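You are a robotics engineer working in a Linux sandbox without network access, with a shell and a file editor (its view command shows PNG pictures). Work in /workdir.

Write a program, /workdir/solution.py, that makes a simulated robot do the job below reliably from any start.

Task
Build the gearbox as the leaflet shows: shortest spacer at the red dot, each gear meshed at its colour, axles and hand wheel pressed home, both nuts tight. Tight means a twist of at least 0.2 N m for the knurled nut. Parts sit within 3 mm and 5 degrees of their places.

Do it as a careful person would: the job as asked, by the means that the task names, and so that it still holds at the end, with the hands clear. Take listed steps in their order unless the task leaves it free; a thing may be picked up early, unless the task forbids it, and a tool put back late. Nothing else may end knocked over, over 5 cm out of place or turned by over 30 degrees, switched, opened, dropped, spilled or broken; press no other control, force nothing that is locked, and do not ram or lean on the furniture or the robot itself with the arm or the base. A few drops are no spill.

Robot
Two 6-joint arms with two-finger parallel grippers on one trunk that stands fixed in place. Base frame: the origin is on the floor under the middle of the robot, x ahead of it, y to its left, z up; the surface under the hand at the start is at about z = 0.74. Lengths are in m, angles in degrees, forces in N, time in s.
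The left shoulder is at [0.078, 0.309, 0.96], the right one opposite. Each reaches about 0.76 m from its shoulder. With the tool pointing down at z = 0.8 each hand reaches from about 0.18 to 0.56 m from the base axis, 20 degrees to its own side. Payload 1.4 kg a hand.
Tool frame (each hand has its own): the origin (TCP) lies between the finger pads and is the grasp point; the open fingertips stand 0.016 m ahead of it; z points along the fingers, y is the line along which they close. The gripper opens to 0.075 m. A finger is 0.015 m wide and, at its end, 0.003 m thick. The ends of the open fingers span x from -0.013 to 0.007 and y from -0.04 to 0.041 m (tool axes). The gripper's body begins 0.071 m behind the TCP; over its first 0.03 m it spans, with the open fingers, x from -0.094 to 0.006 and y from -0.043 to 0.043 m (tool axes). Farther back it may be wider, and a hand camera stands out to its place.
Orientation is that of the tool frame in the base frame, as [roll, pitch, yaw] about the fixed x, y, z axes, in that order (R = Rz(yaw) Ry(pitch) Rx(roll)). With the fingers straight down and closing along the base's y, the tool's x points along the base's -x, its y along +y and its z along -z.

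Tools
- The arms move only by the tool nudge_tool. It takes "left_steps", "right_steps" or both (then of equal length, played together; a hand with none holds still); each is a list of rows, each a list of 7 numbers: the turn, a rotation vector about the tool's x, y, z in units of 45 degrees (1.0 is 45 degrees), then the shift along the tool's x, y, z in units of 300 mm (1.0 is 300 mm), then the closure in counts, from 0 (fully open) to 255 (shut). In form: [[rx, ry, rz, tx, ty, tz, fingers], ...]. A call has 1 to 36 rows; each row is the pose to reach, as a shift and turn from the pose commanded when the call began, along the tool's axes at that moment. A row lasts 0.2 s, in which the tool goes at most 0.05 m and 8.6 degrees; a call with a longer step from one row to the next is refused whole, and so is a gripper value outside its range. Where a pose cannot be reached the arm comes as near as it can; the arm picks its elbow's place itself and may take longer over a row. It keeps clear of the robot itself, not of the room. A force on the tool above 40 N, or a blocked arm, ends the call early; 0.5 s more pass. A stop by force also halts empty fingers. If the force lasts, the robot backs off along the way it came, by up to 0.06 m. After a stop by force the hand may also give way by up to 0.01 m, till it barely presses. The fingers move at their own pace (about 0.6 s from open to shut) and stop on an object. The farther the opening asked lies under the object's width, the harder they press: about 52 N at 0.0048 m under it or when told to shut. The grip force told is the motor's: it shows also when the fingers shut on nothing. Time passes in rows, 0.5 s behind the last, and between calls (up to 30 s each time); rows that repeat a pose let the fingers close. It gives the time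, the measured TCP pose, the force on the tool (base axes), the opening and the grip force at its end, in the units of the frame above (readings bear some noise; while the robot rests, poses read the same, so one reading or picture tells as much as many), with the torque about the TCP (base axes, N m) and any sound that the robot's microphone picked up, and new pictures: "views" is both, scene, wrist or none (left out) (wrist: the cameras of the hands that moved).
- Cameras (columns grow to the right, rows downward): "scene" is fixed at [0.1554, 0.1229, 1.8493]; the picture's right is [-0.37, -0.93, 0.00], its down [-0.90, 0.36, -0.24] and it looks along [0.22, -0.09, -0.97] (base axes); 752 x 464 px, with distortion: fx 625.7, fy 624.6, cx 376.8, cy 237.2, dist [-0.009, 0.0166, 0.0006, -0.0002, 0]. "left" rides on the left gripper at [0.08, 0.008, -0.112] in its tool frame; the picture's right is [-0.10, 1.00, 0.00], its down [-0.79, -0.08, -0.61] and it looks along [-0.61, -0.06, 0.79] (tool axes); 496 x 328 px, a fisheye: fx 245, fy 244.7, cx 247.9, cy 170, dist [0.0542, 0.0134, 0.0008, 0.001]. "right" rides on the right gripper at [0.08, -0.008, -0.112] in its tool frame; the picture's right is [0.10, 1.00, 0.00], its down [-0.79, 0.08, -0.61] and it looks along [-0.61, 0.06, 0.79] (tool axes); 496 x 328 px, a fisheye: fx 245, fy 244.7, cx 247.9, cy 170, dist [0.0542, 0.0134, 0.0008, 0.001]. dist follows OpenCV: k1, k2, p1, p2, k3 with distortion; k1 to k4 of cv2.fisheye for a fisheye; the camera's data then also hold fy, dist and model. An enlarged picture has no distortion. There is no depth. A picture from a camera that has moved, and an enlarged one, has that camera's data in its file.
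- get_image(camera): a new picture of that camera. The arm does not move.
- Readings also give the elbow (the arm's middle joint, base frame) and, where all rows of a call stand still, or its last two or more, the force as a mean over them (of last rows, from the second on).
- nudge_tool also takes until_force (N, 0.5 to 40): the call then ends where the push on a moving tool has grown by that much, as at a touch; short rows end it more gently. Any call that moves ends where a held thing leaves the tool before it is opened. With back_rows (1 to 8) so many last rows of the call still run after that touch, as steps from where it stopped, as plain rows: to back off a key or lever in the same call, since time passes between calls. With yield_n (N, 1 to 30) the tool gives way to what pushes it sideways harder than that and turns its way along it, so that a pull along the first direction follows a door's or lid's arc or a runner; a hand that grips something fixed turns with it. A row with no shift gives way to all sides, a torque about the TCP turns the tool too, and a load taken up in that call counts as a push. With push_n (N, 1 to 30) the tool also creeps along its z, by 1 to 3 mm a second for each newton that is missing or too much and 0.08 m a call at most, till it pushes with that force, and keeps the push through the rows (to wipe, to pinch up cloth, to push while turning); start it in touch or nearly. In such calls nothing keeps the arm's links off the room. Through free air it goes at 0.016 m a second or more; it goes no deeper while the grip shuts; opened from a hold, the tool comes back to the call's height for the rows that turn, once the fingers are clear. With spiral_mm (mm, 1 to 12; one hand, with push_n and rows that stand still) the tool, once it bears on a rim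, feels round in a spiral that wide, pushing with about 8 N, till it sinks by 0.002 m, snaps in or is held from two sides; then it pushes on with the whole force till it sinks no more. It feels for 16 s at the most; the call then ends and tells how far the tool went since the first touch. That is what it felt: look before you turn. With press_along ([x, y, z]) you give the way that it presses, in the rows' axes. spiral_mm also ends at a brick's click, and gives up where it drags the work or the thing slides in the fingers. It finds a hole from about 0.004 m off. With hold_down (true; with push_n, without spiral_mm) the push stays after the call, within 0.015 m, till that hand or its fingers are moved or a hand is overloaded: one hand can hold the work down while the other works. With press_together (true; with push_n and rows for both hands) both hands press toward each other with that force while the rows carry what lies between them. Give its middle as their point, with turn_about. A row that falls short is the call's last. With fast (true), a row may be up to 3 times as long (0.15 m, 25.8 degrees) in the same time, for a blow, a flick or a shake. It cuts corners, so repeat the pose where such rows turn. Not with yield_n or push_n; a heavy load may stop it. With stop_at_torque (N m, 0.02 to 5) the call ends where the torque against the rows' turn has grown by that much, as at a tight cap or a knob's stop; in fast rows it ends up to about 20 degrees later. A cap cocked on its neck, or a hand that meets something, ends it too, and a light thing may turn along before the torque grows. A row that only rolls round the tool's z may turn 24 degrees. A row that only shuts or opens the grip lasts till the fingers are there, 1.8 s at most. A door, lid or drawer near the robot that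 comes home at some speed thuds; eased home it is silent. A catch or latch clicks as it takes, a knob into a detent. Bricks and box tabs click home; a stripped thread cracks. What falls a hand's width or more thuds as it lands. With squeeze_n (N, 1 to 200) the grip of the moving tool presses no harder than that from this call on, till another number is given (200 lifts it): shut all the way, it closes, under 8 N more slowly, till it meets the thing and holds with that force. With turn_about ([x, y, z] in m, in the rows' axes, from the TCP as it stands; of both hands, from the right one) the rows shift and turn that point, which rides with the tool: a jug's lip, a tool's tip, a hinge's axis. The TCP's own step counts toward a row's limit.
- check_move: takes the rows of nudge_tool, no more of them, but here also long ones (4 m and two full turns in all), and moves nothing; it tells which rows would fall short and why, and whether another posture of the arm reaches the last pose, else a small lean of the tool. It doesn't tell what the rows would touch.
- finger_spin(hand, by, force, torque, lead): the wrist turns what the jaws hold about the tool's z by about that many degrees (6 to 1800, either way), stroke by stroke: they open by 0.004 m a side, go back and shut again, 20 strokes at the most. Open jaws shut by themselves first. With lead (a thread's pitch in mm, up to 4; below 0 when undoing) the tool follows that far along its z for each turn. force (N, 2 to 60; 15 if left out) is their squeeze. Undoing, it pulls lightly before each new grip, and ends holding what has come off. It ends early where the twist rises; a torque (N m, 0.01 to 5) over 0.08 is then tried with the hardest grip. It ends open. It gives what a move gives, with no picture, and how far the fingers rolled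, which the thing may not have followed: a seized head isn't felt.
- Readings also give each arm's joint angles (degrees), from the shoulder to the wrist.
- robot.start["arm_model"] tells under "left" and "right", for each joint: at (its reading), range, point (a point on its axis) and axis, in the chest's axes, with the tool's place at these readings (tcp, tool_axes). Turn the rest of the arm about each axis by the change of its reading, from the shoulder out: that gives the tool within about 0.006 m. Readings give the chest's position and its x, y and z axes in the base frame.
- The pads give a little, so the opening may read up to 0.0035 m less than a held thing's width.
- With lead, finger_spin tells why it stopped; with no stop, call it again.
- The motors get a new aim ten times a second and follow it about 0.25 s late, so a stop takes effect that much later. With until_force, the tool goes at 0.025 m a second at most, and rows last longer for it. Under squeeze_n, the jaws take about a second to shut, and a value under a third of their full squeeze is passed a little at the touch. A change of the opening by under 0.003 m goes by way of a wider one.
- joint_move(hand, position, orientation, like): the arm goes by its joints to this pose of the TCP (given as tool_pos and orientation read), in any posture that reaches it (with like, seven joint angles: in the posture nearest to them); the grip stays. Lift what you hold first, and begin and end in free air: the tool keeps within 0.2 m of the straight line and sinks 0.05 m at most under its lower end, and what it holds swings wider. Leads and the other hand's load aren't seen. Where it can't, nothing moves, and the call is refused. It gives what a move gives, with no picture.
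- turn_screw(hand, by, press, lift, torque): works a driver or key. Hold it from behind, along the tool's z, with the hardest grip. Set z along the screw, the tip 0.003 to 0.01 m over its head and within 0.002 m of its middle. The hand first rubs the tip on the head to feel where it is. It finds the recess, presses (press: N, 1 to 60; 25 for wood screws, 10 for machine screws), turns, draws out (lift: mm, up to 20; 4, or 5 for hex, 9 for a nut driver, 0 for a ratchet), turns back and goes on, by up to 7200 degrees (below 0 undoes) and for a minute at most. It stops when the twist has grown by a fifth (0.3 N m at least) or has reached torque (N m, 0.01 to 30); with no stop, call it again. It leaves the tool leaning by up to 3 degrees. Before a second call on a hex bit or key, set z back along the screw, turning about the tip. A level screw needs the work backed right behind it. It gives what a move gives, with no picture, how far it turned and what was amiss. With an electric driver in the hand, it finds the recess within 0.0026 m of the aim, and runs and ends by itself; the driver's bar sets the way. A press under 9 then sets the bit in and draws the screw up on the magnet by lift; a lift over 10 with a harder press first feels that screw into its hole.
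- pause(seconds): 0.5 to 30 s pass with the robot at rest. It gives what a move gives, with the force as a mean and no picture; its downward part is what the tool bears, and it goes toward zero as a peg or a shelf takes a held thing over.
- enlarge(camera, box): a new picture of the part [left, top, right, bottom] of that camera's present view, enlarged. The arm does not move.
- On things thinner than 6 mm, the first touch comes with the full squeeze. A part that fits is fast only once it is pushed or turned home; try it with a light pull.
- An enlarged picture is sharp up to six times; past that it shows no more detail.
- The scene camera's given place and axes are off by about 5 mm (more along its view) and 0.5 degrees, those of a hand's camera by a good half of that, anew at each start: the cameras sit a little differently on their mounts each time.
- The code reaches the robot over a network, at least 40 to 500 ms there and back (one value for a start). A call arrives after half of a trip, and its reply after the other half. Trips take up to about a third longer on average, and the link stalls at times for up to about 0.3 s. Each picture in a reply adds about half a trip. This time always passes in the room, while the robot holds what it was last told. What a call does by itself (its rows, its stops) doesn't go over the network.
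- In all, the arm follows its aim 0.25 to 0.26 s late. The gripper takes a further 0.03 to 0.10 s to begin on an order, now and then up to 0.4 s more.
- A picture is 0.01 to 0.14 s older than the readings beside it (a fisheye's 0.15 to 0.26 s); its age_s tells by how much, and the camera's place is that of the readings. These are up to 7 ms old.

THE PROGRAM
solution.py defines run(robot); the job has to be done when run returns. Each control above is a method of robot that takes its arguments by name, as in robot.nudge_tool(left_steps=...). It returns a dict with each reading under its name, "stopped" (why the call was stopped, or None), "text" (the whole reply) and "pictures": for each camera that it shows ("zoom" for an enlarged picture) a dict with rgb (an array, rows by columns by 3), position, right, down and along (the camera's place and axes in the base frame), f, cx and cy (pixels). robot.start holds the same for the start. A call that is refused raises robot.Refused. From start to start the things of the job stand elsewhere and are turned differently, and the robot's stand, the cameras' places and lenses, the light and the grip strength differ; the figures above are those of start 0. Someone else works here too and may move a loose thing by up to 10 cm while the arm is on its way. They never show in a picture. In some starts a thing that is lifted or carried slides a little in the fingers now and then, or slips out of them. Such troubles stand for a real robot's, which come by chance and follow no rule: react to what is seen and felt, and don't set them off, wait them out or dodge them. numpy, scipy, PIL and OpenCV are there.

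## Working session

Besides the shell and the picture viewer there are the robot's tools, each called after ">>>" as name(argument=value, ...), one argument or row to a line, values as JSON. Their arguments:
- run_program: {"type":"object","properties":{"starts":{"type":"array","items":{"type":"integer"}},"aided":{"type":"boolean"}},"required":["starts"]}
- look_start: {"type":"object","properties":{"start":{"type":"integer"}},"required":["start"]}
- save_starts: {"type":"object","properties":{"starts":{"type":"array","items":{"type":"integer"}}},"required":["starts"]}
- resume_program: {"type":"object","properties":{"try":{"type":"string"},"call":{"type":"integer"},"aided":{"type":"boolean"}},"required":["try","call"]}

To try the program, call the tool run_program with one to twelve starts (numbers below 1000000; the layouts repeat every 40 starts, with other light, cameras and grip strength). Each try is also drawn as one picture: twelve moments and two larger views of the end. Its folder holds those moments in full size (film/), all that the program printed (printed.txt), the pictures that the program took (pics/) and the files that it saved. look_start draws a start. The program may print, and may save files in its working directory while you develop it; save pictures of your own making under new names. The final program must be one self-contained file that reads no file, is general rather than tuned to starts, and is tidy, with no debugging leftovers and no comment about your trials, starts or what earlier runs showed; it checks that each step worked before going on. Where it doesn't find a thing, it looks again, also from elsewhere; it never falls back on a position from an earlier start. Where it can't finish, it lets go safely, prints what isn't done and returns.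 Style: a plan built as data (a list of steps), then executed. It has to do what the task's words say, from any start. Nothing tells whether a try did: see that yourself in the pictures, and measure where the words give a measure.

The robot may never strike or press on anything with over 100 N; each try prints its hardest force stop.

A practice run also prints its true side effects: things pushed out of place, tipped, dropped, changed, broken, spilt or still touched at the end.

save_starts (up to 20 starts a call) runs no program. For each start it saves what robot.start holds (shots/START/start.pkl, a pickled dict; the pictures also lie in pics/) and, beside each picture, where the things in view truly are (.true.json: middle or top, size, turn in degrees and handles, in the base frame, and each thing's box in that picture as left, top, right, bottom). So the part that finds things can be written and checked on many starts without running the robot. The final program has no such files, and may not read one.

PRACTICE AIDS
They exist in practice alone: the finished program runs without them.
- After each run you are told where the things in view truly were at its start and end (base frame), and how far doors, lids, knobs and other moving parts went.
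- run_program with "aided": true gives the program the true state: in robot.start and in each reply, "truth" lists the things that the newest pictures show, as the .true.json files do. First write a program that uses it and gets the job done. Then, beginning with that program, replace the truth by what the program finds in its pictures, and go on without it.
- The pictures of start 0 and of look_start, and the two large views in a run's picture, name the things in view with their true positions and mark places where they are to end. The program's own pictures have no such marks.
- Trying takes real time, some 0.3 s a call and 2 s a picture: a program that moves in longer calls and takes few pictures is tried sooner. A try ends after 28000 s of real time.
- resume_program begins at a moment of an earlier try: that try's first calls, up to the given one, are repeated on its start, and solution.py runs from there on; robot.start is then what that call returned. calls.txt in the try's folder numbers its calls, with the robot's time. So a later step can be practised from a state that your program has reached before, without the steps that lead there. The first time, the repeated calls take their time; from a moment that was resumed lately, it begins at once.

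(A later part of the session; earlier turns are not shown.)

```bash
cd /workdir; cat src/50_calib.py src/60_bench.py src/65_search.py
```

```text
# ---------------------------------------------------------------- calibration

class Calibration:
    """What is known of both arms' errors and of the base plate's place (x, y, yaw)."""

    def __init__(self, hands):
        self.hands, size = hands, len(ERROR_MEAN)
        self.slots = {hand: np.arange(i * size, (i + 1) * size) for i, hand in enumerate(hands)}
        self.mean = np.r_[ERROR_MEAN, ERROR_MEAN, 0, 0, 0]
        self.covariance = np.diag(np.r_[ERROR_SPREAD, ERROR_SPREAD, 1e3, 1e3, 10] ** 2)
        self.state = self.mean.copy()
        self.pending = []

    @staticmethod
    def base_pose(state):
        return upright(state[-3], state[-2], TABLE + PLATE, state[-1])

    @property
    def base(self):
        return self.base_pose(self.state)

    def base_may_have_moved(self, by, to=None):
        self.settle()
        self.covariance[-3:, -3:] += np.diag([by, by, by / 100]) ** 2
        if to is not None:
            self.state[-3:] = self.mean[-3:] = to[0, 3], to[1, 3], yaw_of(to)

    def saw_base(self, picture, found):
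        hand, seen = picture.hand, inv(picture.camera) @ found.pose
        lever = np.eye(6)
        lever[:3, 3:] = np.cross(np.eye(3), carry(inv(found.pose), picture.tool[:3, 3] + 100 * UP))
        play = lever @ np.diag([0.2] * 3 + [0.06 * DEG] * 3) ** 2 @ lever.T
        noise = 2 * np.linalg.inv(found.information + 1e-6 * np.eye(6)) + play
        scale = np.linalg.inv(np.linalg.cholesky(noise))

        def miss(state):
            error = state[self.slots[hand]]
            camera = true_tool(read, hand.foot, error) @ hand.read_mount @ twist(error[MOUNT_ERROR])
            return scale @ untwist(inv(self.base_pose(state)) @ camera @ seen)
        read = picture.read
        self.add(hand, miss)

    def saw_fingers(self, picture, found):
        hand, seen = picture.hand, inv(picture.camera) @ found.pose
        noise = 4 * np.linalg.inv(found.information + 1e-6 * np.eye(6)) \
            + np.diag([0.15, 0.05, 0.2] + [0.2 * DEG] * 3) ** 2
        scale = np.linalg.inv(np.linalg.cholesky(noise))
        self.add(hand, lambda state: scale @ untwist(
            hand.read_mount @ twist(state[self.slots[hand]][MOUNT_ERROR]) @ seen))

    def add(self, hand, miss):
        """Takes one more measurement in; those since the last `settle` are weighed afresh."""
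        self.pending.append((np.r_[self.slots[hand], len(self.state) + np.arange(-3, 0)], miss))
        prior = np.linalg.inv(self.covariance)
        for _ in range(2):
            information, pull = prior.copy(), prior @ (self.mean - self.state)
            for slots, measured in self.pending:
                now = measured(self.state)
                rows = np.array([measured(self.state + nudge) - now
                                 for nudge in 1e-6 * np.eye(len(self.state))[slots]]) / 1e-6
                information[np.ix_(slots, slots)] += rows @ rows.T
                pull[slots] -= rows @ now
            self.state = self.state + np.linalg.solve(information, pull)
        self.information = information
        for each, slots in self.slots.items():
            each.error = self.state[slots]

    def settle(self):
        if self.pending:
            self.mean, self.covariance = self.state.copy(), np.linalg.inv(self.information)
            self.pending = []


# ---------------------------------------------------------------- getting to know the bench

BASE_CORNERS = grid((-128, 128), (-43, 43), (0,))


def swing(hand, tool, **options):
    """Goes to a pose with all joints turning evenly."""
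    return hand.move(*joint_path(hand, hand.tool, tool), step=40, **options)


def joint_path(hand, start, end):
    first, last = (inverse(hand.reading_for(tool), hand.foot) for tool in (start, end))
    count = 1 + int(max(np.abs(last - first).max() / (5 * DEG), norm(end[:3, 3] - start[:3, 3]) / 25))
    return [true_tool(forward(first + (last - first) * (i + 1) / count, hand.foot), hand.foot,
                      hand.error) for i in range(count)]


def post(hand, bearing, out, height, yaw=0.0, lean=0.0):
    """A pose told from the arm's foot, with angles in degrees, counted toward its own side."""
    bearing, yaw = hand.side * bearing * DEG, hand.side * yaw * DEG
    place = np.r_[(hand.foot + out * radial(bearing))[:2], height]
    return pose(place, tool_turn(bearing + yaw, lean * DEG))


def home(hand):
    return post(hand, 35, 230, 990, -35)


def base_candidates(picture, near, reach, yaws, heights=(0,)):
    """Poses of the base plate whose outline shows best, the best first."""
    found, shifts = [], grid(span(reach, 8), span(reach, 8), heights)
    for yaw in yaws:
        found.append(best_shift([picture], BASE_RIM, upright(*near, TABLE + PLATE, yaw), shifts, 7))
    return [at for at, _ in sorted(found, key=lambda f: -f[1])[:4]]


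def dot_contrast(picture, base):
    key = picture.key("white")
    plain, dotted = (sample(key, picture.pixels(carry(base, grid(AXLE_X, (y,), (0,))))[None])
                     for y in (31, -31))
    return np.median(plain - dotted)


def fit_base(picture, base, loose, solids=()):
    """Fits the plate in all six ways; it is expected within `loose` mm."""
    reaches = [r for r in (9, 9, 6, 4, 2.5) if r <= loose] + [1.5, 0.8, 0.5]
    return fit([picture], BASE, base, [2 * loose] * 3 + [loose * DEG] * 3, reaches, solids)


def search_base(picture, near, reach):
    best = None
    for guess in base_candidates(picture, near, reach, np.arange(0, 180, 4) * DEG, (-25, 0, 25)):
        for flip in (0, np.pi):
            found = fit_base(picture, guess @ upright(0, 0, 0, flip), 10)
            if found.support > 0.55 and dot_contrast(picture, found.pose) > 0.7 \
                    and (best is None or found.support > best.support):
                best = found
    return best


def first_sight(hand, calibration):
    """Finds the base plate while the arm's errors are still unknown."""
    for bearing, out, yaw, lean in ((-35, 270, 0, 18), (-45, 300, -10, 25), (-25, 330, -20, 15),
                                    (-50, 280, 15, 10)):
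        swing(hand, post(hand, bearing, out, 1030, yaw, lean), opening=FULL_OPEN)
        found = search_base(hand.look(), (450, 50), 240)
        if found is None:
            continue
        picture = hand.look(carry(found.pose, BASE_CORNERS))
        found = fit_base(picture, found.pose, 6)
        if found.support > 0.6:
            white = sample(picture.rgb, picture.pixels(
                carry(found.pose, grid(span(90, 10), (-15, 15, 25), (0,))))[None])[0]
            hand.white = np.median(white / white.mean(1, keepdims=True), 0)
            if not calibration.state[-3:].any():
                calibration.base_may_have_moved(0, found.pose)
            calibration.saw_base(picture, found)
            return
    raise Trouble("the base plate is not to be seen")


def calibration_poses(hand, base, count):
    """Poses that show the base plate, as unlike in their joint angles as may be."""
    random, tools, angles = np.random.default_rng(0), [], []
    corners = carry(base, BASE_CORNERS)
    for _ in range(4000):
        x, y, z, yaw, lean, roll = random.uniform((-200, -60, 905, -105, -12, -14),
                                                  (20, 260, 980, 105, 35, 14))
        place = np.array([base[0, 3] + x, base[1, 3] + hand.side * y, z])
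        tool = pose(place, tool_turn(hand.bearing(place) + yaw * DEG, lean * DEG)
                    @ rot((roll * DEG, 0, 0)))
        pixels = lens_pixels(hand.lens, carry(inv(tool @ hand.mount), corners))
        in_view = (pixels > (30, 15)).all() and (pixels < (465, 190)).all()
        if in_view and place[0] > 260 and hand.room(tool) > 8 * DEG:
            tools.append(tool)
            angles.append(hand.angles_for(tool) * (1.5, 1, 1, 1.5, 2, 0.8))
    gaps, taken = np.full(len(tools), np.inf), [np.argmin(norm(angles - hand.angles_for(hand.tool)))]
    while len(taken) < count:
        gaps = np.minimum(gaps, norm(angles - angles[taken[-1]]))
        taken.append(np.argmax(gaps))
    return [tools[i] for i in taken]


def calibrate(hand, calibration):
    """Learns the arm's errors from views of the base plate and of its own fingertips."""
    first_sight(hand, calibration)
    pictures = []
    for number, tool in enumerate(calibration_poses(hand, calibration.base, 9)):
        swing(hand, tool)
        wide, base = hand.look(), calibration.base
        pictures.append(wide)
        guess = base_candidates(wide, base[:2, 3], 40, yaw_of(base) + span(8, 2) * DEG)[0]
        found = fit_base(wide, guess, 10)
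        picture = hand.look(carry(found.pose, BASE_CORNERS))
        found = fit_base(picture, found.pose, 4)
        if found.support > 0.6:
            calibration.saw_base(picture, found)
    return pictures


def measure_fingers(hand, calibration):
    picture = hand.look(carry(hand.tool, grid((0,), (-48, 48), (-40, 20))))
    shape = Shape("black", [block((0, 1), (0, 1), (-201, -200))], finger_edges(picture.width))
    picture.width = 1000
    guess, _ = best_shift([picture], shape, picture.tool, grid(*[span(9, 1.5)] * 3), 1.2)
    found = fit([picture], shape, guess, [3] * 3 + [0.4 * DEG] * 3, (2, 1.2, 0.6, 0.5))
    if found.support > 0.75:
        calibration.saw_fingers(picture, found)
    return found.support > 0.75


SURVEY = ((-30, 230, 0), (-30, 400, 15), (-5, 410, 20), (25, 400, 15), (35, 250, 0), (0, 240, 0),
          (0, 330, 8))


def survey(hand, aside=0):
    """Pictures of the bench from high up. The camera is turned `aside` by so many degrees."""
    for bearing, out, lean in SURVEY:
        swing(hand, post(hand, bearing - aside / 3, out, 970, aside, lean))
        yield hand.look()
    swing(hand, home(hand))


# ---------------------------------------------------------------- finding things

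LEAST_SCORE = {"purple": 0.3, "yellow": 0.35, "orange": 0.35, "green": 0.35, "blue": 0.35,
               "red": 0.35, "teal": 0.3, "brass": 0.4, "black": 0.6, "steel": 0.22}
MAP_STEP = 2.5
MAP_X, MAP_Y = np.arange(150, 850, MAP_STEP), np.arange(-650, 720, MAP_STEP)


def map_pixels(points):
    return (points[:, 1::-1] - (MAP_Y[0], MAP_X[0])) / MAP_STEP


def bench_map(pictures, height, xs=MAP_X, ys=MAP_Y, count=7):
    """The bench from above: at each place the middle colour of the nearest views."""
    places = grid(xs, ys, (height,)).reshape(len(xs), len(ys), 3)
    colours, distances = [], []
    for picture in pictures:
        pixels = picture.pixels(places)
        colours.append(sample(picture.rgb, pixels) / picture.hand.white.astype(np.float32))
        distances.append(np.where(sample(picture.open_view(), pixels), norm(places - picture.eye),
                                  np.inf))
    nearest = np.argsort(distances, 0)[:count]
    seen = np.isfinite(np.take_along_axis(np.array(distances), nearest, 0))[..., None]
    colours = np.sort(np.where(seen, np.take_along_axis(np.array(colours), nearest[..., None], 0),
                               255), 0)
    return np.take_along_axis(colours, np.maximum(seen.sum(0) - 1, 0)[None] // 2, 0)[0]


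def map_blobs(colours, shape, count):
    """Places of the map that look most like a thing of this shape's paint and size."""
    key = paint_key(colours, shape.paint)
    size = np.ptp(shape.corners[:, 1]) / MAP_STEP
    level = cv2.GaussianBlur(key, (0, 0), size / 4) - cv2.GaussianBlur(key, (0, 0), size)
    peaks = np.argwhere(level == cv2.dilate(level, np.ones((int(size), int(size)))))
    peaks = peaks[np.argsort(-level[tuple(peaks.T)])[:count]]
    return np.c_[MAP_X[peaks[:, 0]], MAP_Y[peaks[:, 1]]]


def map_match(colours, shape, yaws, count):
    """The poses on the bench at which the shape's outline shows best in the map."""
    key, edges = paint_key(colours, shape.paint), shape.fixed_edges
    edges, scores = chosen(edges, edges.outline & (edges.points[:, 2] < 50)), []
    for yaw in yaws:
        kernel = np.zeros((201, 201), np.float32)
        for side in (-1, 1):
            points = (edges.points + 7 * side * edges.outward) @ rot(yaw * UP).T
            np.add.at(kernel, tuple(np.round(points[:, :2].T / MAP_STEP).astype(int) + 100), -side)
        scores.append(cv2.filter2D(cv2.GaussianBlur(key, (0, 0), 2), -1, kernel) / len(points))
    scores, found = np.array(scores), []
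    for _ in range(count):
        turn, i, j = np.unravel_index(scores.argmax(), scores.shape)
        found.append((upright(MAP_X[i], MAP_Y[j], TABLE, yaws[turn]), scores.max()))
        scores[:, max(0, i - 90):i + 90, max(0, j - 90):j + 90] = -1
    return found


def nearest_views(pictures, points, solids=(), count=6):
    showing = [p for p in pictures if p.shows(points, solids).mean() > 0.7]
    return sorted(showing, key=lambda p: norm(p.eye - points.mean(0)))[:count]


class Bench:
    """Where everything stands."""

    def __init__(self, base):
        self.base = base
        self.trays, self.fixtures, self.parts = [], [], []

    def move_base(self, to):
        self.base = to
        for part in self.parts:
            if part.seat is not None:
                part.pose = to @ part.seat

    def seat(self, part, seat):
        part.seat, part.pose = seat, self.base @ seat

    def mounted(self, step):
        return next((part for part in self.parts if part.name == step.part and part.seat is not None
                     and abs(part.seat[0, 3] - step.x) < 5), None)

    def solids(self, *without):
        solids = self.fixtures + [(self.base, solid) for solid in BASE.solids if solid not in without]
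        for part in self.parts:
            if part not in without:
                solids += [(part.pose, solid) for solid in part.shape.solids]
        return solids

    def standing(self, place, yaw=0.0):
        """The pose of a thing that stands at this place, on a tray or on the bench top."""
        on_tray = any(np.abs(carry(inv(tray), (*place[:2], TABLE))).max() < 122 for tray in self.trays)
        return upright(*place[:2], TRAY if on_tray else TABLE, yaw)

    def covered(self, at, *without):
        """Whether another part stands at this place."""
        others = [(part.pose, solid) for part in self.parts if part not in without
                  for solid in part.shape.solids]
        return hidden(at[:3, 3] + 500 * UP, at[None, :3, 3], others)[0]

    def sighting(self, pictures, shape, at, reach):
        """The pose near this one at which the pictures show the shape best, and its score."""
        solids = self.solids()
        views = nearest_views(pictures, carry(at, shape.corners[::5] * (1, 1, 0) + shape.height * UP),
                              solids)
        if not views:
            return at, 0.0
        at, _ = best_shift(views, shape, at, grid(span(reach, 3), span(reach, 3), (0,)), 3.5, solids)
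        return best_shift(views, shape, at, grid(span(3, 1), span(3, 1), (0,)), 2.5, solids)

    def free_spots(self, part):
        """Poses on the bare bench top, clear of everything; those near the base plate first."""
        relief, spots = Relief(self.solids(part)), []
        room = MAP_STEP * cv2.distanceTransform(self.bare.astype(np.uint8), cv2.DIST_L2, 3)
        for i, j in 12 * np.argwhere(room[::12, ::12] > part.shape.radius + 22):
            spot = upright(MAP_X[i], MAP_Y[j], TABLE)
            ring = carry(spot, (part.shape.radius + 10) * radial(np.arange(12) / 2) + 13 * UP)
            if relief.margin(ring) == MARGINS[-1]:
                spots.append(spot)
        handy = 0.7 * self.base[:3, 3] + 0.3 * part.pose[:3, 3] - (80, 0, 0)
        return sorted(spots, key=lambda spot: norm(spot[:3, 3] - handy))

    def find_fixtures(self, pictures, colours):
        self.bare = cv2.medianBlur(paint_key(colours, "wood").astype(np.float32), 5) > 0.5
        self.trays = [fit(sorted(pictures, key=lambda p: norm(p.eye - at[:3, 3]))[:10], TRAY_RIM, at,
                          (9, 9, 0, 0, 0, 0.1), (6, 4, 3)).pose
                      for at, _ in map_match(colours, TRAY_RIM, span(20, 2) * DEG, 2)]
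        (leaflet, _), = map_match(colours, LEAFLET, span(30, 2) * DEG, 1)
        self.fixtures = [(leaflet, solid) for solid in LEAFLET.solids]
        self.trays.sort(key=lambda at: -at[1, 3])
        for tray, rack in zip(self.trays, (AXLE_RACK, GEAR_RACK)):
            self.fixtures += [(tray, solid) for solid in TRAY_RIM.solids + rack]

    def guesses(self, pictures, colours, shape, count):
        if shape is AXLE:
            return [pose(place) for place in carry(self.trays[0], SOCKETS)]
        if shape is BRIDGE:
            colours = bench_map(pictures, TABLE + 22)
            (at, _), = map_match(colours, shape, span(90, 2) * DEG, 1)
            hole = grid(AXLE_X[3] + span(8, 2), span(8, 2), (0,))
            return [min((at @ upright(0, 0, 16, flip) for flip in (0, np.pi)), key=lambda at: sample(
                paint_key(colours, shape.paint), map_pixels(carry(at, hole))[None]).mean())]
        return [self.standing(place) for place in map_blobs(colours, shape, 3 * count + 4)]

    def take_stock(self, pictures, held):
        """Finds all parts anew that are neither mounted nor held."""
        colours = bench_map(pictures, TRAY + 3)
        self.find_fixtures(pictures, colours)
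        self.parts = [part for part in self.parts if part.seat is not None or part in held]
        for paint, least in LEAST_SCORE.items():
            names = [name for name, kind in KINDS.items() if kind.shape.paint == paint
                     for _ in range(kind.count - sum(part.name == name for part in self.parts))]
            if not names:
                continue
            found = [{name: self.sighting(pictures, KINDS[name].shape, at, 15) for name in set(names)}
                     for at in self.guesses(pictures, colours, KINDS[names[0]].shape, len(names))]
            distinct, taken = [], []
            for options in sorted(found, key=lambda options: -max(score for _, score in options.values())):
                at, _ = max(options.values(), key=lambda option: option[1])
                if all(norm(at[:2, 3] - other[:2, 3]) > 13 for other in taken) and not self.covered(at):
                    taken.append(at)
                    distinct.append(options)
            scores = np.reshape([options[name][1] for options in distinct for name in names], (-1, len(names)))
            for i, j in zip(*linear_sum_assignment(scores, maximize=True)):
                if scores[i, j] > least:
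                    self.parts.append(Part(names[j], distinct[i][names[j]][0]))
```

```bash
cd /workdir; cat src/70_room.py src/75_hands.py
```

```text
# ---------------------------------------------------------------- keeping clear

FINGER_SKIN = np.vstack([solid.skin(step) for solid, step in zip(FINGERS[1], (2.5, 4, 5, 6))])
BODY_SKIN = np.vstack([solid.skin(6) for solid in HAND_BODY + [CAMERA_STALK]])
MOTOR_SKIN = WRIST_MOTOR.skin(20)
LIMB_RADIUS = 42.0
MARGINS = (1, 2, 4, 7, 12)


def hand_skin(tool, *widths):
    fingers = [(FINGER_SKIN + (0, width / 2, 0)) * (1, side, 1) for width in widths for side in (-1, 1)]
    return carry(tool, np.vstack(fingers + [BODY_SKIN]))


def arm_skin(hand, tool):
    links = pose(hand.foot) @ twist(hand.error[16:]) @ link_poses(hand.angles_for(tool), np.zeros(3))
    points = [carry(links[3], MOTOR_SKIN)]
    for i in (1, 2):
        line = carry(links[i], np.linspace(JOINT_POINTS[i], JOINT_POINTS[i + 1], 24))
        points += [line + LIMB_RADIUS * (np.sin(a) * links[i][:3, 1] - np.cos(a) * UP)
                   for a in span(1.2, 0.3)]
    return np.vstack(points)


class Relief:
    """How high things stand on each square millimetre of the bench, widened by each margin."""

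    CORNER, SIZE = np.array([0, -800]), np.array([1000, 1600])

    def __init__(self, solids, least=TABLE):
        heights = np.zeros(self.SIZE, np.float32)
        for corners in sorted((carry(at, solid.corners) for at, solid in solids),
                              key=lambda corners: corners[:, 2].max()):
            cv2.fillConvexPoly(heights, cv2.convexHull(self.cells(corners)[:, ::-1]),
                               corners[:, 2].max())
        self.heights = np.stack([cv2.dilate(np.maximum(heights, least), cv2.getStructuringElement(
            cv2.MORPH_ELLIPSE, (2 * margin + 1,) * 2)) for margin in MARGINS], -1)

    def cells(self, points):
        return np.clip(np.round(points[:, :2] - self.CORNER), 0, self.SIZE - 1).astype(np.int32)

    def margin(self, points, low=None):
        """The widest margin by which the points stay clear, or 0. Points near the height `low`
        need it only to the sides."""
        share = 1 if low is None else ramp(points[:, 2:], low + 8, low + 40)
        clear = points[:, 2:] - share * np.array(MARGINS) > self.heights[tuple(self.cells(points).T)]
        return max(clear.all(0) * MARGINS)


def travel(hand, goal, bench, **options):
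    """Lifts the hand over all that is loose, swings it over to the goal, and lowers it there."""
    relief, start = Relief(bench.solids(hand.holds), TABLE + PLATE + STUD_TOP), hand.tool
    width = max(hand.width, options.get("opening", 0))
    load = np.zeros((0, 3)) if hand.holds is None else carry(
        hand.grip, np.vstack([solid.skin(4) for solid in hand.holds.shape.solids]))
    for height in np.arange(min(start[2, 3], goal[2, 3]), 1060, 8):
        ends = [in_reach(hand, raised(end, max(0, height - end[2, 3]))) for end in (start, goal)]
        path = [ends[0]] + joint_path(hand, *ends)
        if all(relief.margin(np.vstack([hand_skin(tool, width), arm_skin(hand, tool),
                                        carry(tool, load)])) == MARGINS[-1] for tool in path):
            if hand.move(*path, goal, **options):
                raise Trouble("the arm met something on its way")
            return hand.take_aim()
    raise Trouble("there is no free way for the arm")


def in_reach(hand, tool):
    """The pose, with the tool leant outward by as much as the arm needs to reach it."""
    for lean in np.arange(0, 30, 2) * DEG:
        leant = turned(tool, lean * np.cross(radial(hand.bearing(tool[:3, 3])), UP), tool[:3, 3])
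        if hand.room(leant) > 1.5 * DEG:
            return leant
    return tool


# ---------------------------------------------------------------- choosing a grip

PAD = np.array([-1.0, 0.0, 9.0])        # the point of the tool that a held part's axis runs through
GAP = 4.5                               # between a part and each open finger
LEANS = np.arange(0, 66, 5) * DEG
ALL_YAWS = np.arange(0, 360, 10) * DEG
DETOUR = 3.0                            # the cost of setting a part down on its way
MARGIN_COST = dict(zip((0,) + MARGINS, (np.inf, 6, 2.5, 0.8, 0.25, 0)))


def holding_pose(kind, at, yaw, lean):
    """Where the tool holds an upright part."""
    turn = tool_turn(yaw, lean)
    below = -((FINGERS[1][0].corners - PAD) @ turn[2]).min()
    return pose(at[:3, 3] + (kind.tips + below) * UP - turn @ PAD, turn)


def pose_cost(hand, kind, tool, rise, relief, gap=GAP):
    room = min(hand.room(tool), hand.room(raised(tool, rise)))
    if room < 3 * DEG:
        return np.inf
    skin = np.vstack([hand_skin(tool, kind.width, kind.width + 2 * gap), arm_skin(hand, tool)])
    return MARGIN_COST[relief.margin(skin, skin[:, 2].min())] + ramp(room, 15 * DEG, 0) \
        + 0.1 * hand.angles_for(tool)[5] ** 2


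def grip_yaws(part, at):
    """The ways the tool may face to hold the part at this pose."""
    if part.shape is BRIDGE:
        return yaw_of(at) + np.array([0, np.pi])
    if PINION_TEETH in getattr(part.shape, "teeth", ()):
        return yaw_of(at) + np.arange(15, 360, 30) * DEG
    return ALL_YAWS


def best_hold(hand, part, at, yaws, lean, rise, relief, gap=GAP):
    """The cost and the yaw of the best way to hold the part at this pose and lift it by `rise`."""
    return min((pose_cost(hand, part.kind, holding_pose(part.kind, at, yaw, lean), rise, relief, gap),
                yaw) for yaw in yaws)


# How a part is carried: the tool's lean and its yaws at both ends, how far over its end place the
# part is let go, and how much higher than usual it is held.
Route = namedtuple("Route", "cost hand part lean pick_yaw place_yaw drop high")
NO_ROUTE = Route(np.inf, *[None] * 7)


def cheapest(routes):
    return min(routes, key=lambda route: route.cost, default=NO_ROUTE)


def pick_routes(hands, part, at, relief, highs=(0,)):
    """The ways to take up the part at this pose."""
    liked, yaws = 20 * DEG * (part.shape is AXLE), grip_yaws(part, at)
    for hand, lean, high, some in itertools.product(hands, LEANS, highs,
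                                                    yaws[:, None] if part.shape is BRIDGE else [yaws]):
        cost, yaw = best_hold(hand, part, raised(at, high), some, lean, 30, relief)
        if cost < np.inf:
            yield Route(cost + abs(lean - liked) / (25 * DEG) + (high > 0), hand, part, lean, yaw,
                        None, 0, high)


def place_route(route, at, rise, relief, drops=(0,)):
    """The route, completed by the best way to lower its part to this pose from `rise` over it."""
    part, yaws, routes = route.part, ALL_YAWS, []
    if part.shape is BRIDGE:
        yaws = [yaw_of(at) + np.pi * round((route.pick_yaw - yaw_of(part.rest)) / np.pi)]
    for drop in drops:
        cost, yaw = best_hold(route.hand, part, raised(at, drop + route.high), yaws, route.lean,
                              rise - drop, relief, 2.5)
        routes.append(route._replace(cost=route.cost + cost + drop / 12, place_yaw=yaw, drop=drop))
    return cheapest(routes)


def mount_route(route, step, bench, relief):
    return place_route(route, bench.base @ upright(step.x, 0, step.level), step.entry + 10 - step.level,
                       relief, (0, 8, 16, 24) if "spacer" in step.part else (0,))


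def plan_route(hands, part, step, bench):
    """The cost and the route of the best way to the part's seat. Where no one grip serves well at
    both ends, the route leads to a free spot of the bench first, which is given as well."""
    relief = Relief(bench.solids(part))

    def onward(at):
        return cheapest(mount_route(route, step, bench, relief)
                        for route in pick_routes(hands, part, at, relief))
    direct = onward(part.pose)
    plans = [(direct.cost, direct, None)]
    if direct.cost > DETOUR + 2 and part.shape not in (AXLE, BRIDGE):
        top = part.shape.height - part.kind.tips - 5
        picks = sorted(pick_routes(hands, part, part.pose, relief, (0, top)), key=lambda r: r.cost)[:4]
        for spot in bench.free_spots(part)[:12]:
            first = cheapest(place_route(route, spot, 30, relief) for route in picks)
            if first.cost < np.inf and len(plans) < 4:
                plans.append((first.cost + DETOUR + onward(spot).cost, first, spot))
    return min(plans, key=lambda plan: plan[0])


# ---------------------------------------------------------------- measuring from near by

LEVEL = np.eye(3)[:2]


def refine(picture, shape, at, start, spread, solids):
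    for reaches in ((1.2, 0.8), (0.5, 0.35, 0.35)):
        if isinstance(shape, Gear):
            start = shape.phased(picture, start, solids)
            at = at @ upright(0, 0, 0, yaw_of(inv(at) @ start))
        found = fit([picture], shape, at, spread, reaches, solids, start, trust=0.2)
        start = found.pose
    return found


def locate(picture, shape, at, ways, spread, solids):
    """Fits a shape that may lie off this pose by as much as one or two vectors, either way."""
    step = max(0.5, norm(ways).max() / 25)
    shifts = grid(*[span(reach, step) for reach in norm(ways)]) @ unit(np.array(ways))
    scores = shift_scores([picture], shape, at, shifts, 3 if isinstance(shape, Gear) else step + 0.1, solids)
    fits = []
    while len(fits) < 3 and all(found.support < 0.88 for found in fits):
        best = shifts[scores.argmax()]
        scores[norm(shifts - best) < 2] = -1
        fits.append(refine(picture, shape, at, pose(best) @ at, spread, solids))
    return max(fits, key=lambda found: found.support)


def viewpoint(hand, tool, points, bench):
    """A pose near this one from which the points and enough of the base plate's edges show."""
    solids, edges = bench.solids(hand.holds, *BASE.solids), BASE.fixed_edges
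    sights = np.vstack([points, carry(bench.base, edges.points)])
    kinds = np.array([abs(edges.outward[:, 0]), edges.outward[:, 1], -edges.outward[:, 1]]) > 0.7
    best = (-np.inf, tool)
    for side, ahead in sorted(itertools.product(span(80, 10), (0, -25, 25)), key=norm):
        place = pose(side * tool[:3, 1] + ahead * np.cross(tool[:3, 1], UP)) @ tool
        if hand.room(place) < 2 * DEG:
            continue
        camera = place @ hand.mount
        pixels = lens_pixels(hand.lens, carry(inv(camera), sights))
        load = [(place @ hand.grip, solid) for solid in hand.holds.shape.solids] if hand.holds else []
        seen = ((pixels > (60, 25)) & (pixels < (436, 300))).all(1) & ~hidden(
            camera[:3, 3], sights, solids + load + hand_solids(place, hand.width))
        merit = 2 * seen[:len(points)].mean() + np.minimum((kinds & seen[len(points):]).sum(1), 16).mean() / 16
        if merit > best[0] + 0.05:
            best = merit, place
        if merit == 3:
            break
    return best[1]


def see_base(hand, bench):
    picture = hand.look(carry(bench.base, grid(span(128, 16), span(43, 21.5), (0,))))
    level = upright(*bench.base[:2, 3], TABLE + PLATE, yaw_of(bench.base))
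    found = fit([picture], BASE, level, (5, 5, 2, 0.3 * DEG, 0.3 * DEG, 3 * DEG),
                (4, 2.5, 1.5, 0.8, 0.5), bench.solids(*BASE.solids))
    if found.support < 0.5:
        raise Trouble("the base plate is not where it was")
    bench.move_base(found.pose)


def see_loose(hand, part, bench, reach):
    """Finds a part that stands on the bench within `reach` of where it was seen last."""
    picture = hand.look(carry(part.pose, part.shape.corners), 6 + 1.5 * reach)
    spread = (reach, reach, 1, 0.004, 0.004, 0.1 * (part.shape is BRIDGE))
    fits = [locate(picture, part.shape, upright(*part.pose[:2, 3], part.rest[2, 3], yaw), reach * LEVEL,
                   spread, bench.solids(part))
            for yaw in yaw_of(part.pose) + np.pi * np.arange(1 + (part.shape is BRIDGE))]
    found = max(fits, key=lambda found: found.support)
    if found.support < 0.4:
        raise Trouble(f"the {part.name} is not where it was")
    part.pose = found.pose


def see_grip(hand, bench):
    """Finds how the part sits in the fingers."""
    part = hand.holds
    picture = hand.look(carry(hand.tool @ hand.grip, part.shape.corners), 16)
    spread = (2, 2, 3, 0.02, 0.02, 0.02 * (part.shape is BRIDGE))
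    fits = []
    for tilt in np.array([0, -3, 3, -6, 6, -10, 10]) * DEG:
        at = turned(part.pose, tilt * picture.tool[:3, 1], carry(picture.tool, PAD))
        fits.append(locate(picture, part.shape, at, [12 * UP, 2 * picture.tool[:3, 1]], spread,
                           bench.solids(part)))
        if fits[-1].support > 0.75:
            break
    found = max(fits, key=lambda found: found.support)
    if found.support < 0.4:
        raise Trouble(f"the {part.name} has slid in the fingers")
    hand.grip, part.pose = inv(picture.tool) @ found.pose, found.pose


def see_rod_top(hand, shape, at, solids):
    """How far the top of an axle or stud lies from where the base plate's pose puts it."""
    top = shape.height * UP
    picture = hand.look(carry(at, [top]))
    found = locate(picture, shape, at, 3 * LEVEL, (1.5, 1.5, 0.1, 0.01, 0.01, 0), solids)
    return (carry(found.pose, top) - carry(at, top)) * (1, 1, 0) if found.support > 0.55 else None


def see_seated(hand, step, bench):
    """Finds how high over its seat a mounted part stands, and how it is turned."""
    part = bench.mounted(step)
    top = part.shape.corners[::3] * (0.6, 0.6, 0) + (part.shape.height + 1) * UP
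    for turn in np.array([0, 30, -60]) * DEG:
        near = in_reach(hand, raised(turned(hand.tool, turn * UP, hand.tool[:3, 3]), 25 * (turn > 0)))
        if turn and hand.room(near) <= 0:
            continue
        hand.move(viewpoint(hand, near, carry(part.pose, top), bench))
        see_base(hand, bench)
        picture = hand.look(carry(part.pose, part.shape.corners), 20)
        found = locate(picture, part.shape, part.pose, [14 * UP], (0.4, 0.4, 9, 0.01, 0.01, 0),
                       bench.solids(part))
        if found.support > 0.4:
            seat = inv(bench.base) @ found.pose
            bench.seat(part, upright(step.x, 0, seat[2, 3], yaw_of(seat)))
            return seat[2, 3] - step.level
    raise Trouble(f"the {part.name} is not to be seen at its seat")
```

```bash
cd /workdir; cat src/80_mount.py src/85_screw.py src/90_job.py
```

```text
# ---------------------------------------------------------------- picking and mounting

def grips(hand, part):
    """Whether the shut fingers stand as far apart as this part keeps them; their pads give a little."""
    return abs(hand.width + 1.5 - part.kind.width) < 3


def check_hold(hand):
    if not grips(hand, hand.holds):
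        raise Trouble(f"the {hand.holds.name} is not in the fingers")


def take(route, bench):
    hand, part = route.hand, route.part
    hand.fingers(0)
    hand.holds, hand.grip = part, inv(hand.tool) @ part.pose
    hand.grip[1, 3] = 0
    check_hold(hand)


def hold(route, at, yaw):
    """Where the tool holds the route's part at this pose, facing as nearly as may be toward `yaw`."""
    yaws = grip_yaws(route.part, at)
    return holding_pose(route.part.kind, raised(at, route.high), yaws[np.abs(wrap(yaws - yaw)).argmin()],
                        route.lean)


def pick(route, bench):
    hand, part, kind = route.hand, route.part, route.part.kind

    def tool(height=0.0):
        return raised(hold(route, part.pose, route.pick_yaw), height)

    over = part.shape.height - kind.tips - route.high
    travel(hand, tool(over + 20), bench, opening=kind.width + 20)
    see_loose(hand, part, bench, 14)
    hand.move(tool(over + 5), tool(), step=4, opening=kind.width + 2 * GAP)
    for allowed in (2.2, 2.2, 2.5, 3, 3.5):
        see_loose(hand, part, bench, 4)
        miss = tool()[:3, 3] - hand.tool[:3, 3]
        if norm(miss) < allowed:
            break
        hand.send([pose(0.7 * miss) @ hand.aim])
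    else:
        raise Trouble(f"the fingers do not get round the {part.name}")
    part.rest = upright(*part.pose[:2, 3], part.rest[2, 3], yaw_of(part.pose))
    take(route, bench)
    hand.move(tool(30), step=5)
    check_hold(hand)


def set_down(route, at, yaw, bench):
    """Stands the part in the hand on the bench or on a tray."""
    hand, part, kind = route.hand, route.part, route.part.kind

    def tool(height):
        turn = yaw_of(tool_turn(yaw, route.lean) @ hand.grip[:3, :3])
        return upright(*at[:2, 3], at[2, 3] + height, turn) @ inv(hand.grip)

    travel(hand, tool(30), bench)
    check_hold(hand)
    see_grip(hand, bench)
    hand.move(tool(-2), step=2)
    part.pose = part.rest = tool(0) @ hand.grip
    hand.fingers(kind.width + 2 * GAP)
    hand.holds = None
    hand.move(tool(part.shape.height - kind.tips + 8), step=4)


class Mounting:
    """Brings the part in a hand to its seat. Heights are counted from the seat."""

    ERRORS = grid(span(4, 0.5), span(4, 0.5), (0,))     # by which the seat may lie off where it is seen

    def __init__(self, route, step, bench):
        self.route, self.step, self.bench = route, step, bench
        self.hand, self.part = route.hand, route.part
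        self.entry = step.entry - step.level
        self.bores = grid(STUD_X if self.part.shape is BRIDGE else (0,), (0,), (0,))
        self.lag = np.zeros(3)          # how far a sinking tool stays beside its commanded place
        self.twist_lag = 0.0
        self.sway = np.zeros(3)         # how far the rod's top stands off its place
        self.odds = np.exp(-norm(self.ERRORS) ** 2 / 3.5)
        self.aside = np.zeros(3)        # the error that is being allowed for
        self.turn = 0.0                 # the same for the teeth of a gear

    @property
    def seat(self):
        """The pose that the part is to end in, turned as the hand will bring it."""
        step, base = self.step, self.bench.base
        yaw = yaw_of(tool_turn(self.route.place_yaw, self.route.lean) @ self.hand.grip[:3, :3]) - yaw_of(base)
        if self.part.shape is BRIDGE:
            yaw = 0
        elif step.action == "mesh":
            driver = self.bench.mounted(PLAN[PLAN.index(step) - 1])
            meshed = self.turn - (PINION_TEETH.count * yaw_of(driver.seat) + np.pi) / WHEEL_TEETH.count
            yaw += wrap(meshed - yaw, 2 * np.pi / WHEEL_TEETH.count)
        return pose(self.sway) @ base @ upright(step.x, 0, step.level, yaw)

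    @property
    def offset(self):
        """The part's pose as seen from its seat."""
        return inv(self.seat) @ self.hand.tool @ self.hand.grip

    @property
    def height(self):
        return carry(self.offset, self.bores)[:, 2].max()

    @property
    def astray(self):
        return norm((carry(self.offset, self.bores) - self.bores)[:, :2]).max() > 4

    def tool_at(self, height):
        return self.seat @ pose(self.aside - self.lag) @ upright(0, 0, height, -self.twist_lag) \
            @ inv(self.hand.grip)

    def go(self, height, step=2.0):
        self.hand.move(self.tool_at(height), step=step)
        check_hold(self.hand)

    def rods(self):
        """The axle or studs that the part goes onto: shape, pose, and all other solids."""
        step, bench = self.step, self.bench
        if step.entry == AXLE_TOP:
            axle = bench.mounted(PLAN[AXLE_X.index(step.x)])
            yield AXLE, bench.base @ upright(step.x, 0, AXLE_TOP - AXLE.height), bench.solids(axle)
        for x in set(STUD_X) & set(self.bores[:, 0] + step.x):
            yield STUD, bench.base @ upright(x, 0, 0), bench.solids(*BASE.solids)

    def approach(self):
        """Carries the part over its seat, by way of a place from which the seat shows."""
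        hand, bench, step = self.hand, self.bench, self.step
        height = (STUD_TOP + 14 if step.entry else 14) - step.level
        marks = np.vstack([bore + 6 * radial(np.arange(6)) for bore in self.bores])
        marks = carry(bench.base, marks + (step.x, 0, step.entry + 1))
        if step.entry:
            travel(hand, viewpoint(hand, self.tool_at(height), marks, bench), bench)
        elif norm(self.offset[:2, 3]) > 10:
            travel(hand, in_reach(hand, self.tool_at(height + STUD_TOP)), bench)
            see_base(hand, bench)
            self.go(height, step=15)
        check_hold(hand)
        see_grip(hand, bench)
        see_base(hand, bench)
        sways = [sway for sway in (see_rod_top(hand, *rod) for rod in self.rods()) if sway is not None]
        self.sway = np.mean(sways or np.zeros((1, 3)), 0)
        self.go(height, step=8)

    def enter(self):
        """Sets the part onto its rod or into its hole; where it strands, it lifts and aims anew."""
        depth = 2.4 if self.part.shape is HAND_WHEEL else 3.3
        nearness = np.exp(-norm(self.ERRORS[:, None] - self.ERRORS) ** 2 / 2.5)
        for attempt in range(15):
            if attempt % 3 == 0:
                self.approach()
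            self.go(self.entry + 4)
            self.lag += 0.5 * (self.offset[:3, 3] - self.aside) * (1, 1, 0)
            self.twist_lag += 0.5 * yaw_of(self.offset)
            self.go(self.entry - 7)
            if self.height < self.entry - depth and not self.astray:
                return
            self.odds *= 0.2 + ramp(norm((self.ERRORS - self.offset[:3, 3])[:, :2]), 0.8, 2.2)
            self.go(self.entry + 14, step=4)
            self.aside = self.ERRORS[(nearness @ self.odds).argmax()]
        raise Trouble(f"the {self.part.name} does not go on")

    def sink(self, to):
        """Lowers the part along its rod. Where it catches, it is lifted, turned a little, and tried again."""
        for _ in range(16):
            goal = max(self.height - 16, to - 1)
            self.go(goal, step=3)
            if self.height < to + 4.5:
                return
            if self.height > goal + 5:
                self.go(min(self.height + 6, self.entry - 1), step=3)
                self.turn += 2 * np.pi / WHEEL_TEETH.count * 0.38
                self.go(self.height)
        raise Trouble(f"the {self.part.name} does not go down")

    def press(self):
        """Presses ever harder until the part snaps in, and once more to bring it right home."""
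        hand = self.hand
        hand.heard = []
        for beyond in range(8, 39, 3):
            home = any("snap" in sound for sound in hand.heard)
            self.go(-beyond)
            if home or hand.force[2] > 30:
                break

    def let_go(self):
        hand, part, step = self.hand, self.part, self.step
        height = self.height + 1.5 * (step.action == "press")
        self.go(height, step=5)
        away = self.tool_at(max(STUD_TOP - step.level, height + part.shape.height) - part.kind.tips + 12)
        seat = inv(self.bench.base) @ pose(-self.sway) @ self.seat
        self.bench.seat(part, raised(seat, THREAD * (step.action == "screw")))
        hand.fingers(part.kind.width + 5)
        hand.holds = None
        hand.move(away, step=8)

    def finish(self):
        if self.step.action == "press":
            self.press()
        elif self.step.action != "screw":
            self.sink(self.route.drop)
        self.let_go()


# ---------------------------------------------------------------- running a nut down

TWIST = 0.35                    # N m, well over what counts as tight


def widest_stroke(hands, nut, seat, bench):
    """The hand, its lean and the yaws with which one grip turns the nut farthest clockwise."""
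    relief, options = Relief(bench.solids(nut)), []
    for hand, lean in itertools.product(hands, LEANS):
        def free(yaw):
            return pose_cost(hand, nut.kind, holding_pose(nut.kind, seat, yaw, lean), 18, relief) < 2.2
        for is_free, yaws in itertools.groupby(hand.bearing(seat[:3, 3]) - span(80, 8) * DEG, free):
            yaws = np.array(list(yaws))
            if is_free:
                options.append((np.ptp(yaws) - abs(lean - 15 * DEG), hand, lean, yaws))
    if not options:
        raise Trouble("no hand can turn the nut")
    return max(options, key=lambda option: option[0])[1:]


class Screwing:
    """Turns a nut that stands on its stud, stroke by stroke, until it is tight."""

    def __init__(self, hands, step, bench):
        self.step, self.bench, self.nut = step, bench, bench.mounted(step)
        self.hand, self.lean, self.yaws = widest_stroke(
            hands, self.nut, bench.base @ upright(step.x, 0, step.level), bench)
        self.middle = self.yaws.mean()
        self.opening = self.nut.kind.width + 14

    def hold(self, yaw, height=0.0):
        return holding_pose(self.nut.kind, raised(self.nut.pose, height), yaw, self.lean)

    @property
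    def yaw(self):
        return self.middle + yaw_of(self.hand.tool @ inv(self.hold(self.middle)))

    def turn_to(self, yaw, height=0.0, **options):
        yaws = np.linspace(self.yaw, yaw, 2 + int(abs(yaw - self.yaw) / (6.5 * DEG)))[1:]
        return self.hand.move(*(self.hold(each, height) for each in yaws), **options)

    def stroke(self):
        """Gives how far the nut was turned, and whether its twist stopped the hand."""
        hand, nut = self.hand, self.nut
        self.turn_to(self.yaws[0])
        hand.fingers(0)
        gripped, first = grips(hand, nut), self.yaw
        stopped = gripped and self.turn_to(self.yaws[-1], -1, stop_at_torque=TWIST)
        angle = first - self.yaw
        hand.fingers(self.opening)
        hand.take_aim()
        if not gripped:
            raise Trouble("the nut is not in the fingers")
        self.bench.seat(nut, raised(nut.seat, max(-angle / (2 * np.pi), self.step.level - nut.seat[2, 3])))
        return angle, bool(stopped) and "torque" in stopped

    def run(self):
        hand, bench = self.hand, self.bench
        travel(hand, self.hold(self.middle, 22), bench, opening=self.opening)
        see_base(hand, bench)
        hand.move(self.hold(self.middle, 18), self.hold(self.middle), step=4)
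        total, stops = 0.0, 0
        for number in range(1, 100):
            angle, stopped = self.stroke()
            total, stops = total + angle, (stops + 1) * stopped
            tight = stops > 1 and angle < 20 * DEG
            if tight or total > 2 * np.pi * (THREAD + 2):
                break
            if number % 5 == 0:
                self.turn_to(self.middle)
                see_base(hand, bench)
        self.turn_to(self.middle)
        hand.move(self.hold(self.middle, 26), step=8)
        if not tight:
            raise Trouble("the nut does not come tight")


# ---------------------------------------------------------------- the job

class Job:
    def __init__(self, robot):
        self.hands = [Hand(robot, "left"), Hand(robot, "right")]
        self.hand = None                # the hand that is out over the bench
        self.route = None               # how the part in it was taken
        self.bench = None
        self.looks = 0

    def get_ready(self):
        """Calibrates both arms and finds everything on the bench."""
        calibration, pictures = Calibration(self.hands), []
        for hand in self.hands:
            swing(hand, home(hand))
        for hand in self.hands:
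            pictures += calibrate(hand, calibration)
            measured = 0
            for picture in survey(hand):
                pictures.append(picture)
                measured += measured < 2 and measure_fingers(hand, calibration)
        for picture in pictures:
            picture.place()
        self.bench = Bench(calibration.base)
        self.bench.take_stock(pictures, ())

    def use(self, hand):
        """Sends the hand that is out back home, unless it is the one that is wanted."""
        if self.hand not in (None, hand):
            travel(self.hand, home(self.hand), self.bench)
        self.hand = hand

    def look_again(self):
        """Surveys the whole bench anew, each time from other places."""
        self.use(None)
        self.looks += 1
        aside = (0, -25, 20)[self.looks % 3]
        pictures = [picture for hand in self.hands for picture in survey(hand, aside)]
        near = self.bench.base[:2, 3]
        for picture in nearest_views(pictures, carry(self.bench.base, BASE_CORNERS)):
            found = search_base(picture, near, 130)
            if found:
                self.bench.move_base(upright(*found.pose[:2, 3], TABLE + PLATE, yaw_of(found.pose)))
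                break
        self.bench.take_stock(pictures, [hand.holds for hand in self.hands])

    def fetch(self, step):
        """Gets a part for this step into a hand that can bring it to its seat."""
        bench = self.bench
        for _ in range(3):
            plans = [plan_route(self.hands, part, step, bench) for part in bench.parts
                     if part.name == step.part and part.seat is None]
            if not plans:
                raise Trouble(f"no {step.part} is to be seen")
            cost, route, spot = min(plans, key=lambda plan: plan[0])
            if cost == np.inf:
                break
            self.use(route.hand)
            self.route = route
            pick(route, bench)
            if spot is None:
                return
            set_down(route, spot, route.place_yaw, bench)
        raise Trouble(f"no hand can bring the {step.part} to its seat")

    def mount(self, step):
        if not any(hand.holds for hand in self.hands):
            self.fetch(step)
        route, bench = self.route, self.bench
        self.use(route.hand)
        route = mount_route(route, step, bench, Relief(bench.solids(route.part)))
        if route.cost == np.inf:
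            self.put_back()
            raise Trouble(f"the {step.part} cannot be brought to its seat as it is held")
        mounting = Mounting(route, step, bench)
        mounting.enter()
        mounting.finish()

    def put_back(self):
        self.use(self.route.hand)
        set_down(self.route, self.route.part.rest, self.route.pick_yaw, self.bench)

    def reseat(self, step):
        """Takes hold of a mounted part that stands too high, and brings it down."""
        bench, part = self.bench, self.bench.mounted(step)
        route = cheapest(pick_routes(self.hands, part, part.pose, Relief(bench.solids(part))))
        if route.cost == np.inf:
            raise Trouble(f"no hand gets at the {part.name}")
        self.use(route.hand)
        self.route = route = route._replace(place_yaw=route.pick_yaw)
        travel(route.hand, raised(hold(route, part.pose, route.pick_yaw), 30), bench,
               opening=part.kind.width + 2 * GAP)
        see_base(route.hand, bench)
        route.hand.move(hold(route, part.pose, route.pick_yaw), step=4)
        take(route, bench)
        Mounting(route, step, bench).finish()

    def attempt(self, step):
        bench = self.bench
        if not bench.mounted(step):
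            self.mount(step)
        if step.action == "screw":
            screwing = Screwing(self.hands, step, bench)
            self.use(screwing.hand)
            screwing.run()
        for _ in range(3):
            if self.hand is None:
                self.use(self.route.hand)
                place = carry(bench.base, (step.x, 0, STUD_TOP + 35))
                travel(self.hand, in_reach(self.hand, pose(place, tool_turn(self.hand.bearing(place), 15 * DEG))),
                       bench, opening=FULL_OPEN)
            if see_seated(self.hand, step, bench) < 2.8:
                part = bench.mounted(step)
                return bench.seat(part, upright(step.x, 0, step.level, yaw_of(part.seat)))
            if step.action == "screw":
                break
            self.reseat(step)
        raise Trouble(f"the {step.part} stands too high")

    def free_hand(self):
        """After a mishap: opens fingers that have lost their part, and lifts the hand."""
        hand = self.hand
        if hand and hand.holds and not grips(hand, hand.holds):
            hand.holds = None
            hand.fingers(hand.width + 2 * GAP)

    def carry_out(self, step):
        for left in range(4, -1, -1):
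            try:
                return self.attempt(step)
            except Trouble as trouble:
                self.free_hand()
                if not left:
                    raise
                print(f"Looking again, since {trouble}.")
                self.look_again()

    def leave(self):
        """Puts back what is still held, and takes the hands clear."""
        try:
            if any(hand.holds for hand in self.hands):
                self.put_back()
            self.use(None)
        except Trouble as trouble:
            print(f"The hands are not clear, since {trouble}.")


def run(robot):
    job, left = Job(robot), list(PLAN)
    try:
        job.get_ready()
        while left:
            job.carry_out(left[0])
            left.pop(0)
    except (Trouble, robot.Refused) as trouble:
        print(f"Stopped, since {trouble}. Not done:", ", ".join(step.part for step in left))
    else:
        print("The gearbox is built.")
    job.leave()
```

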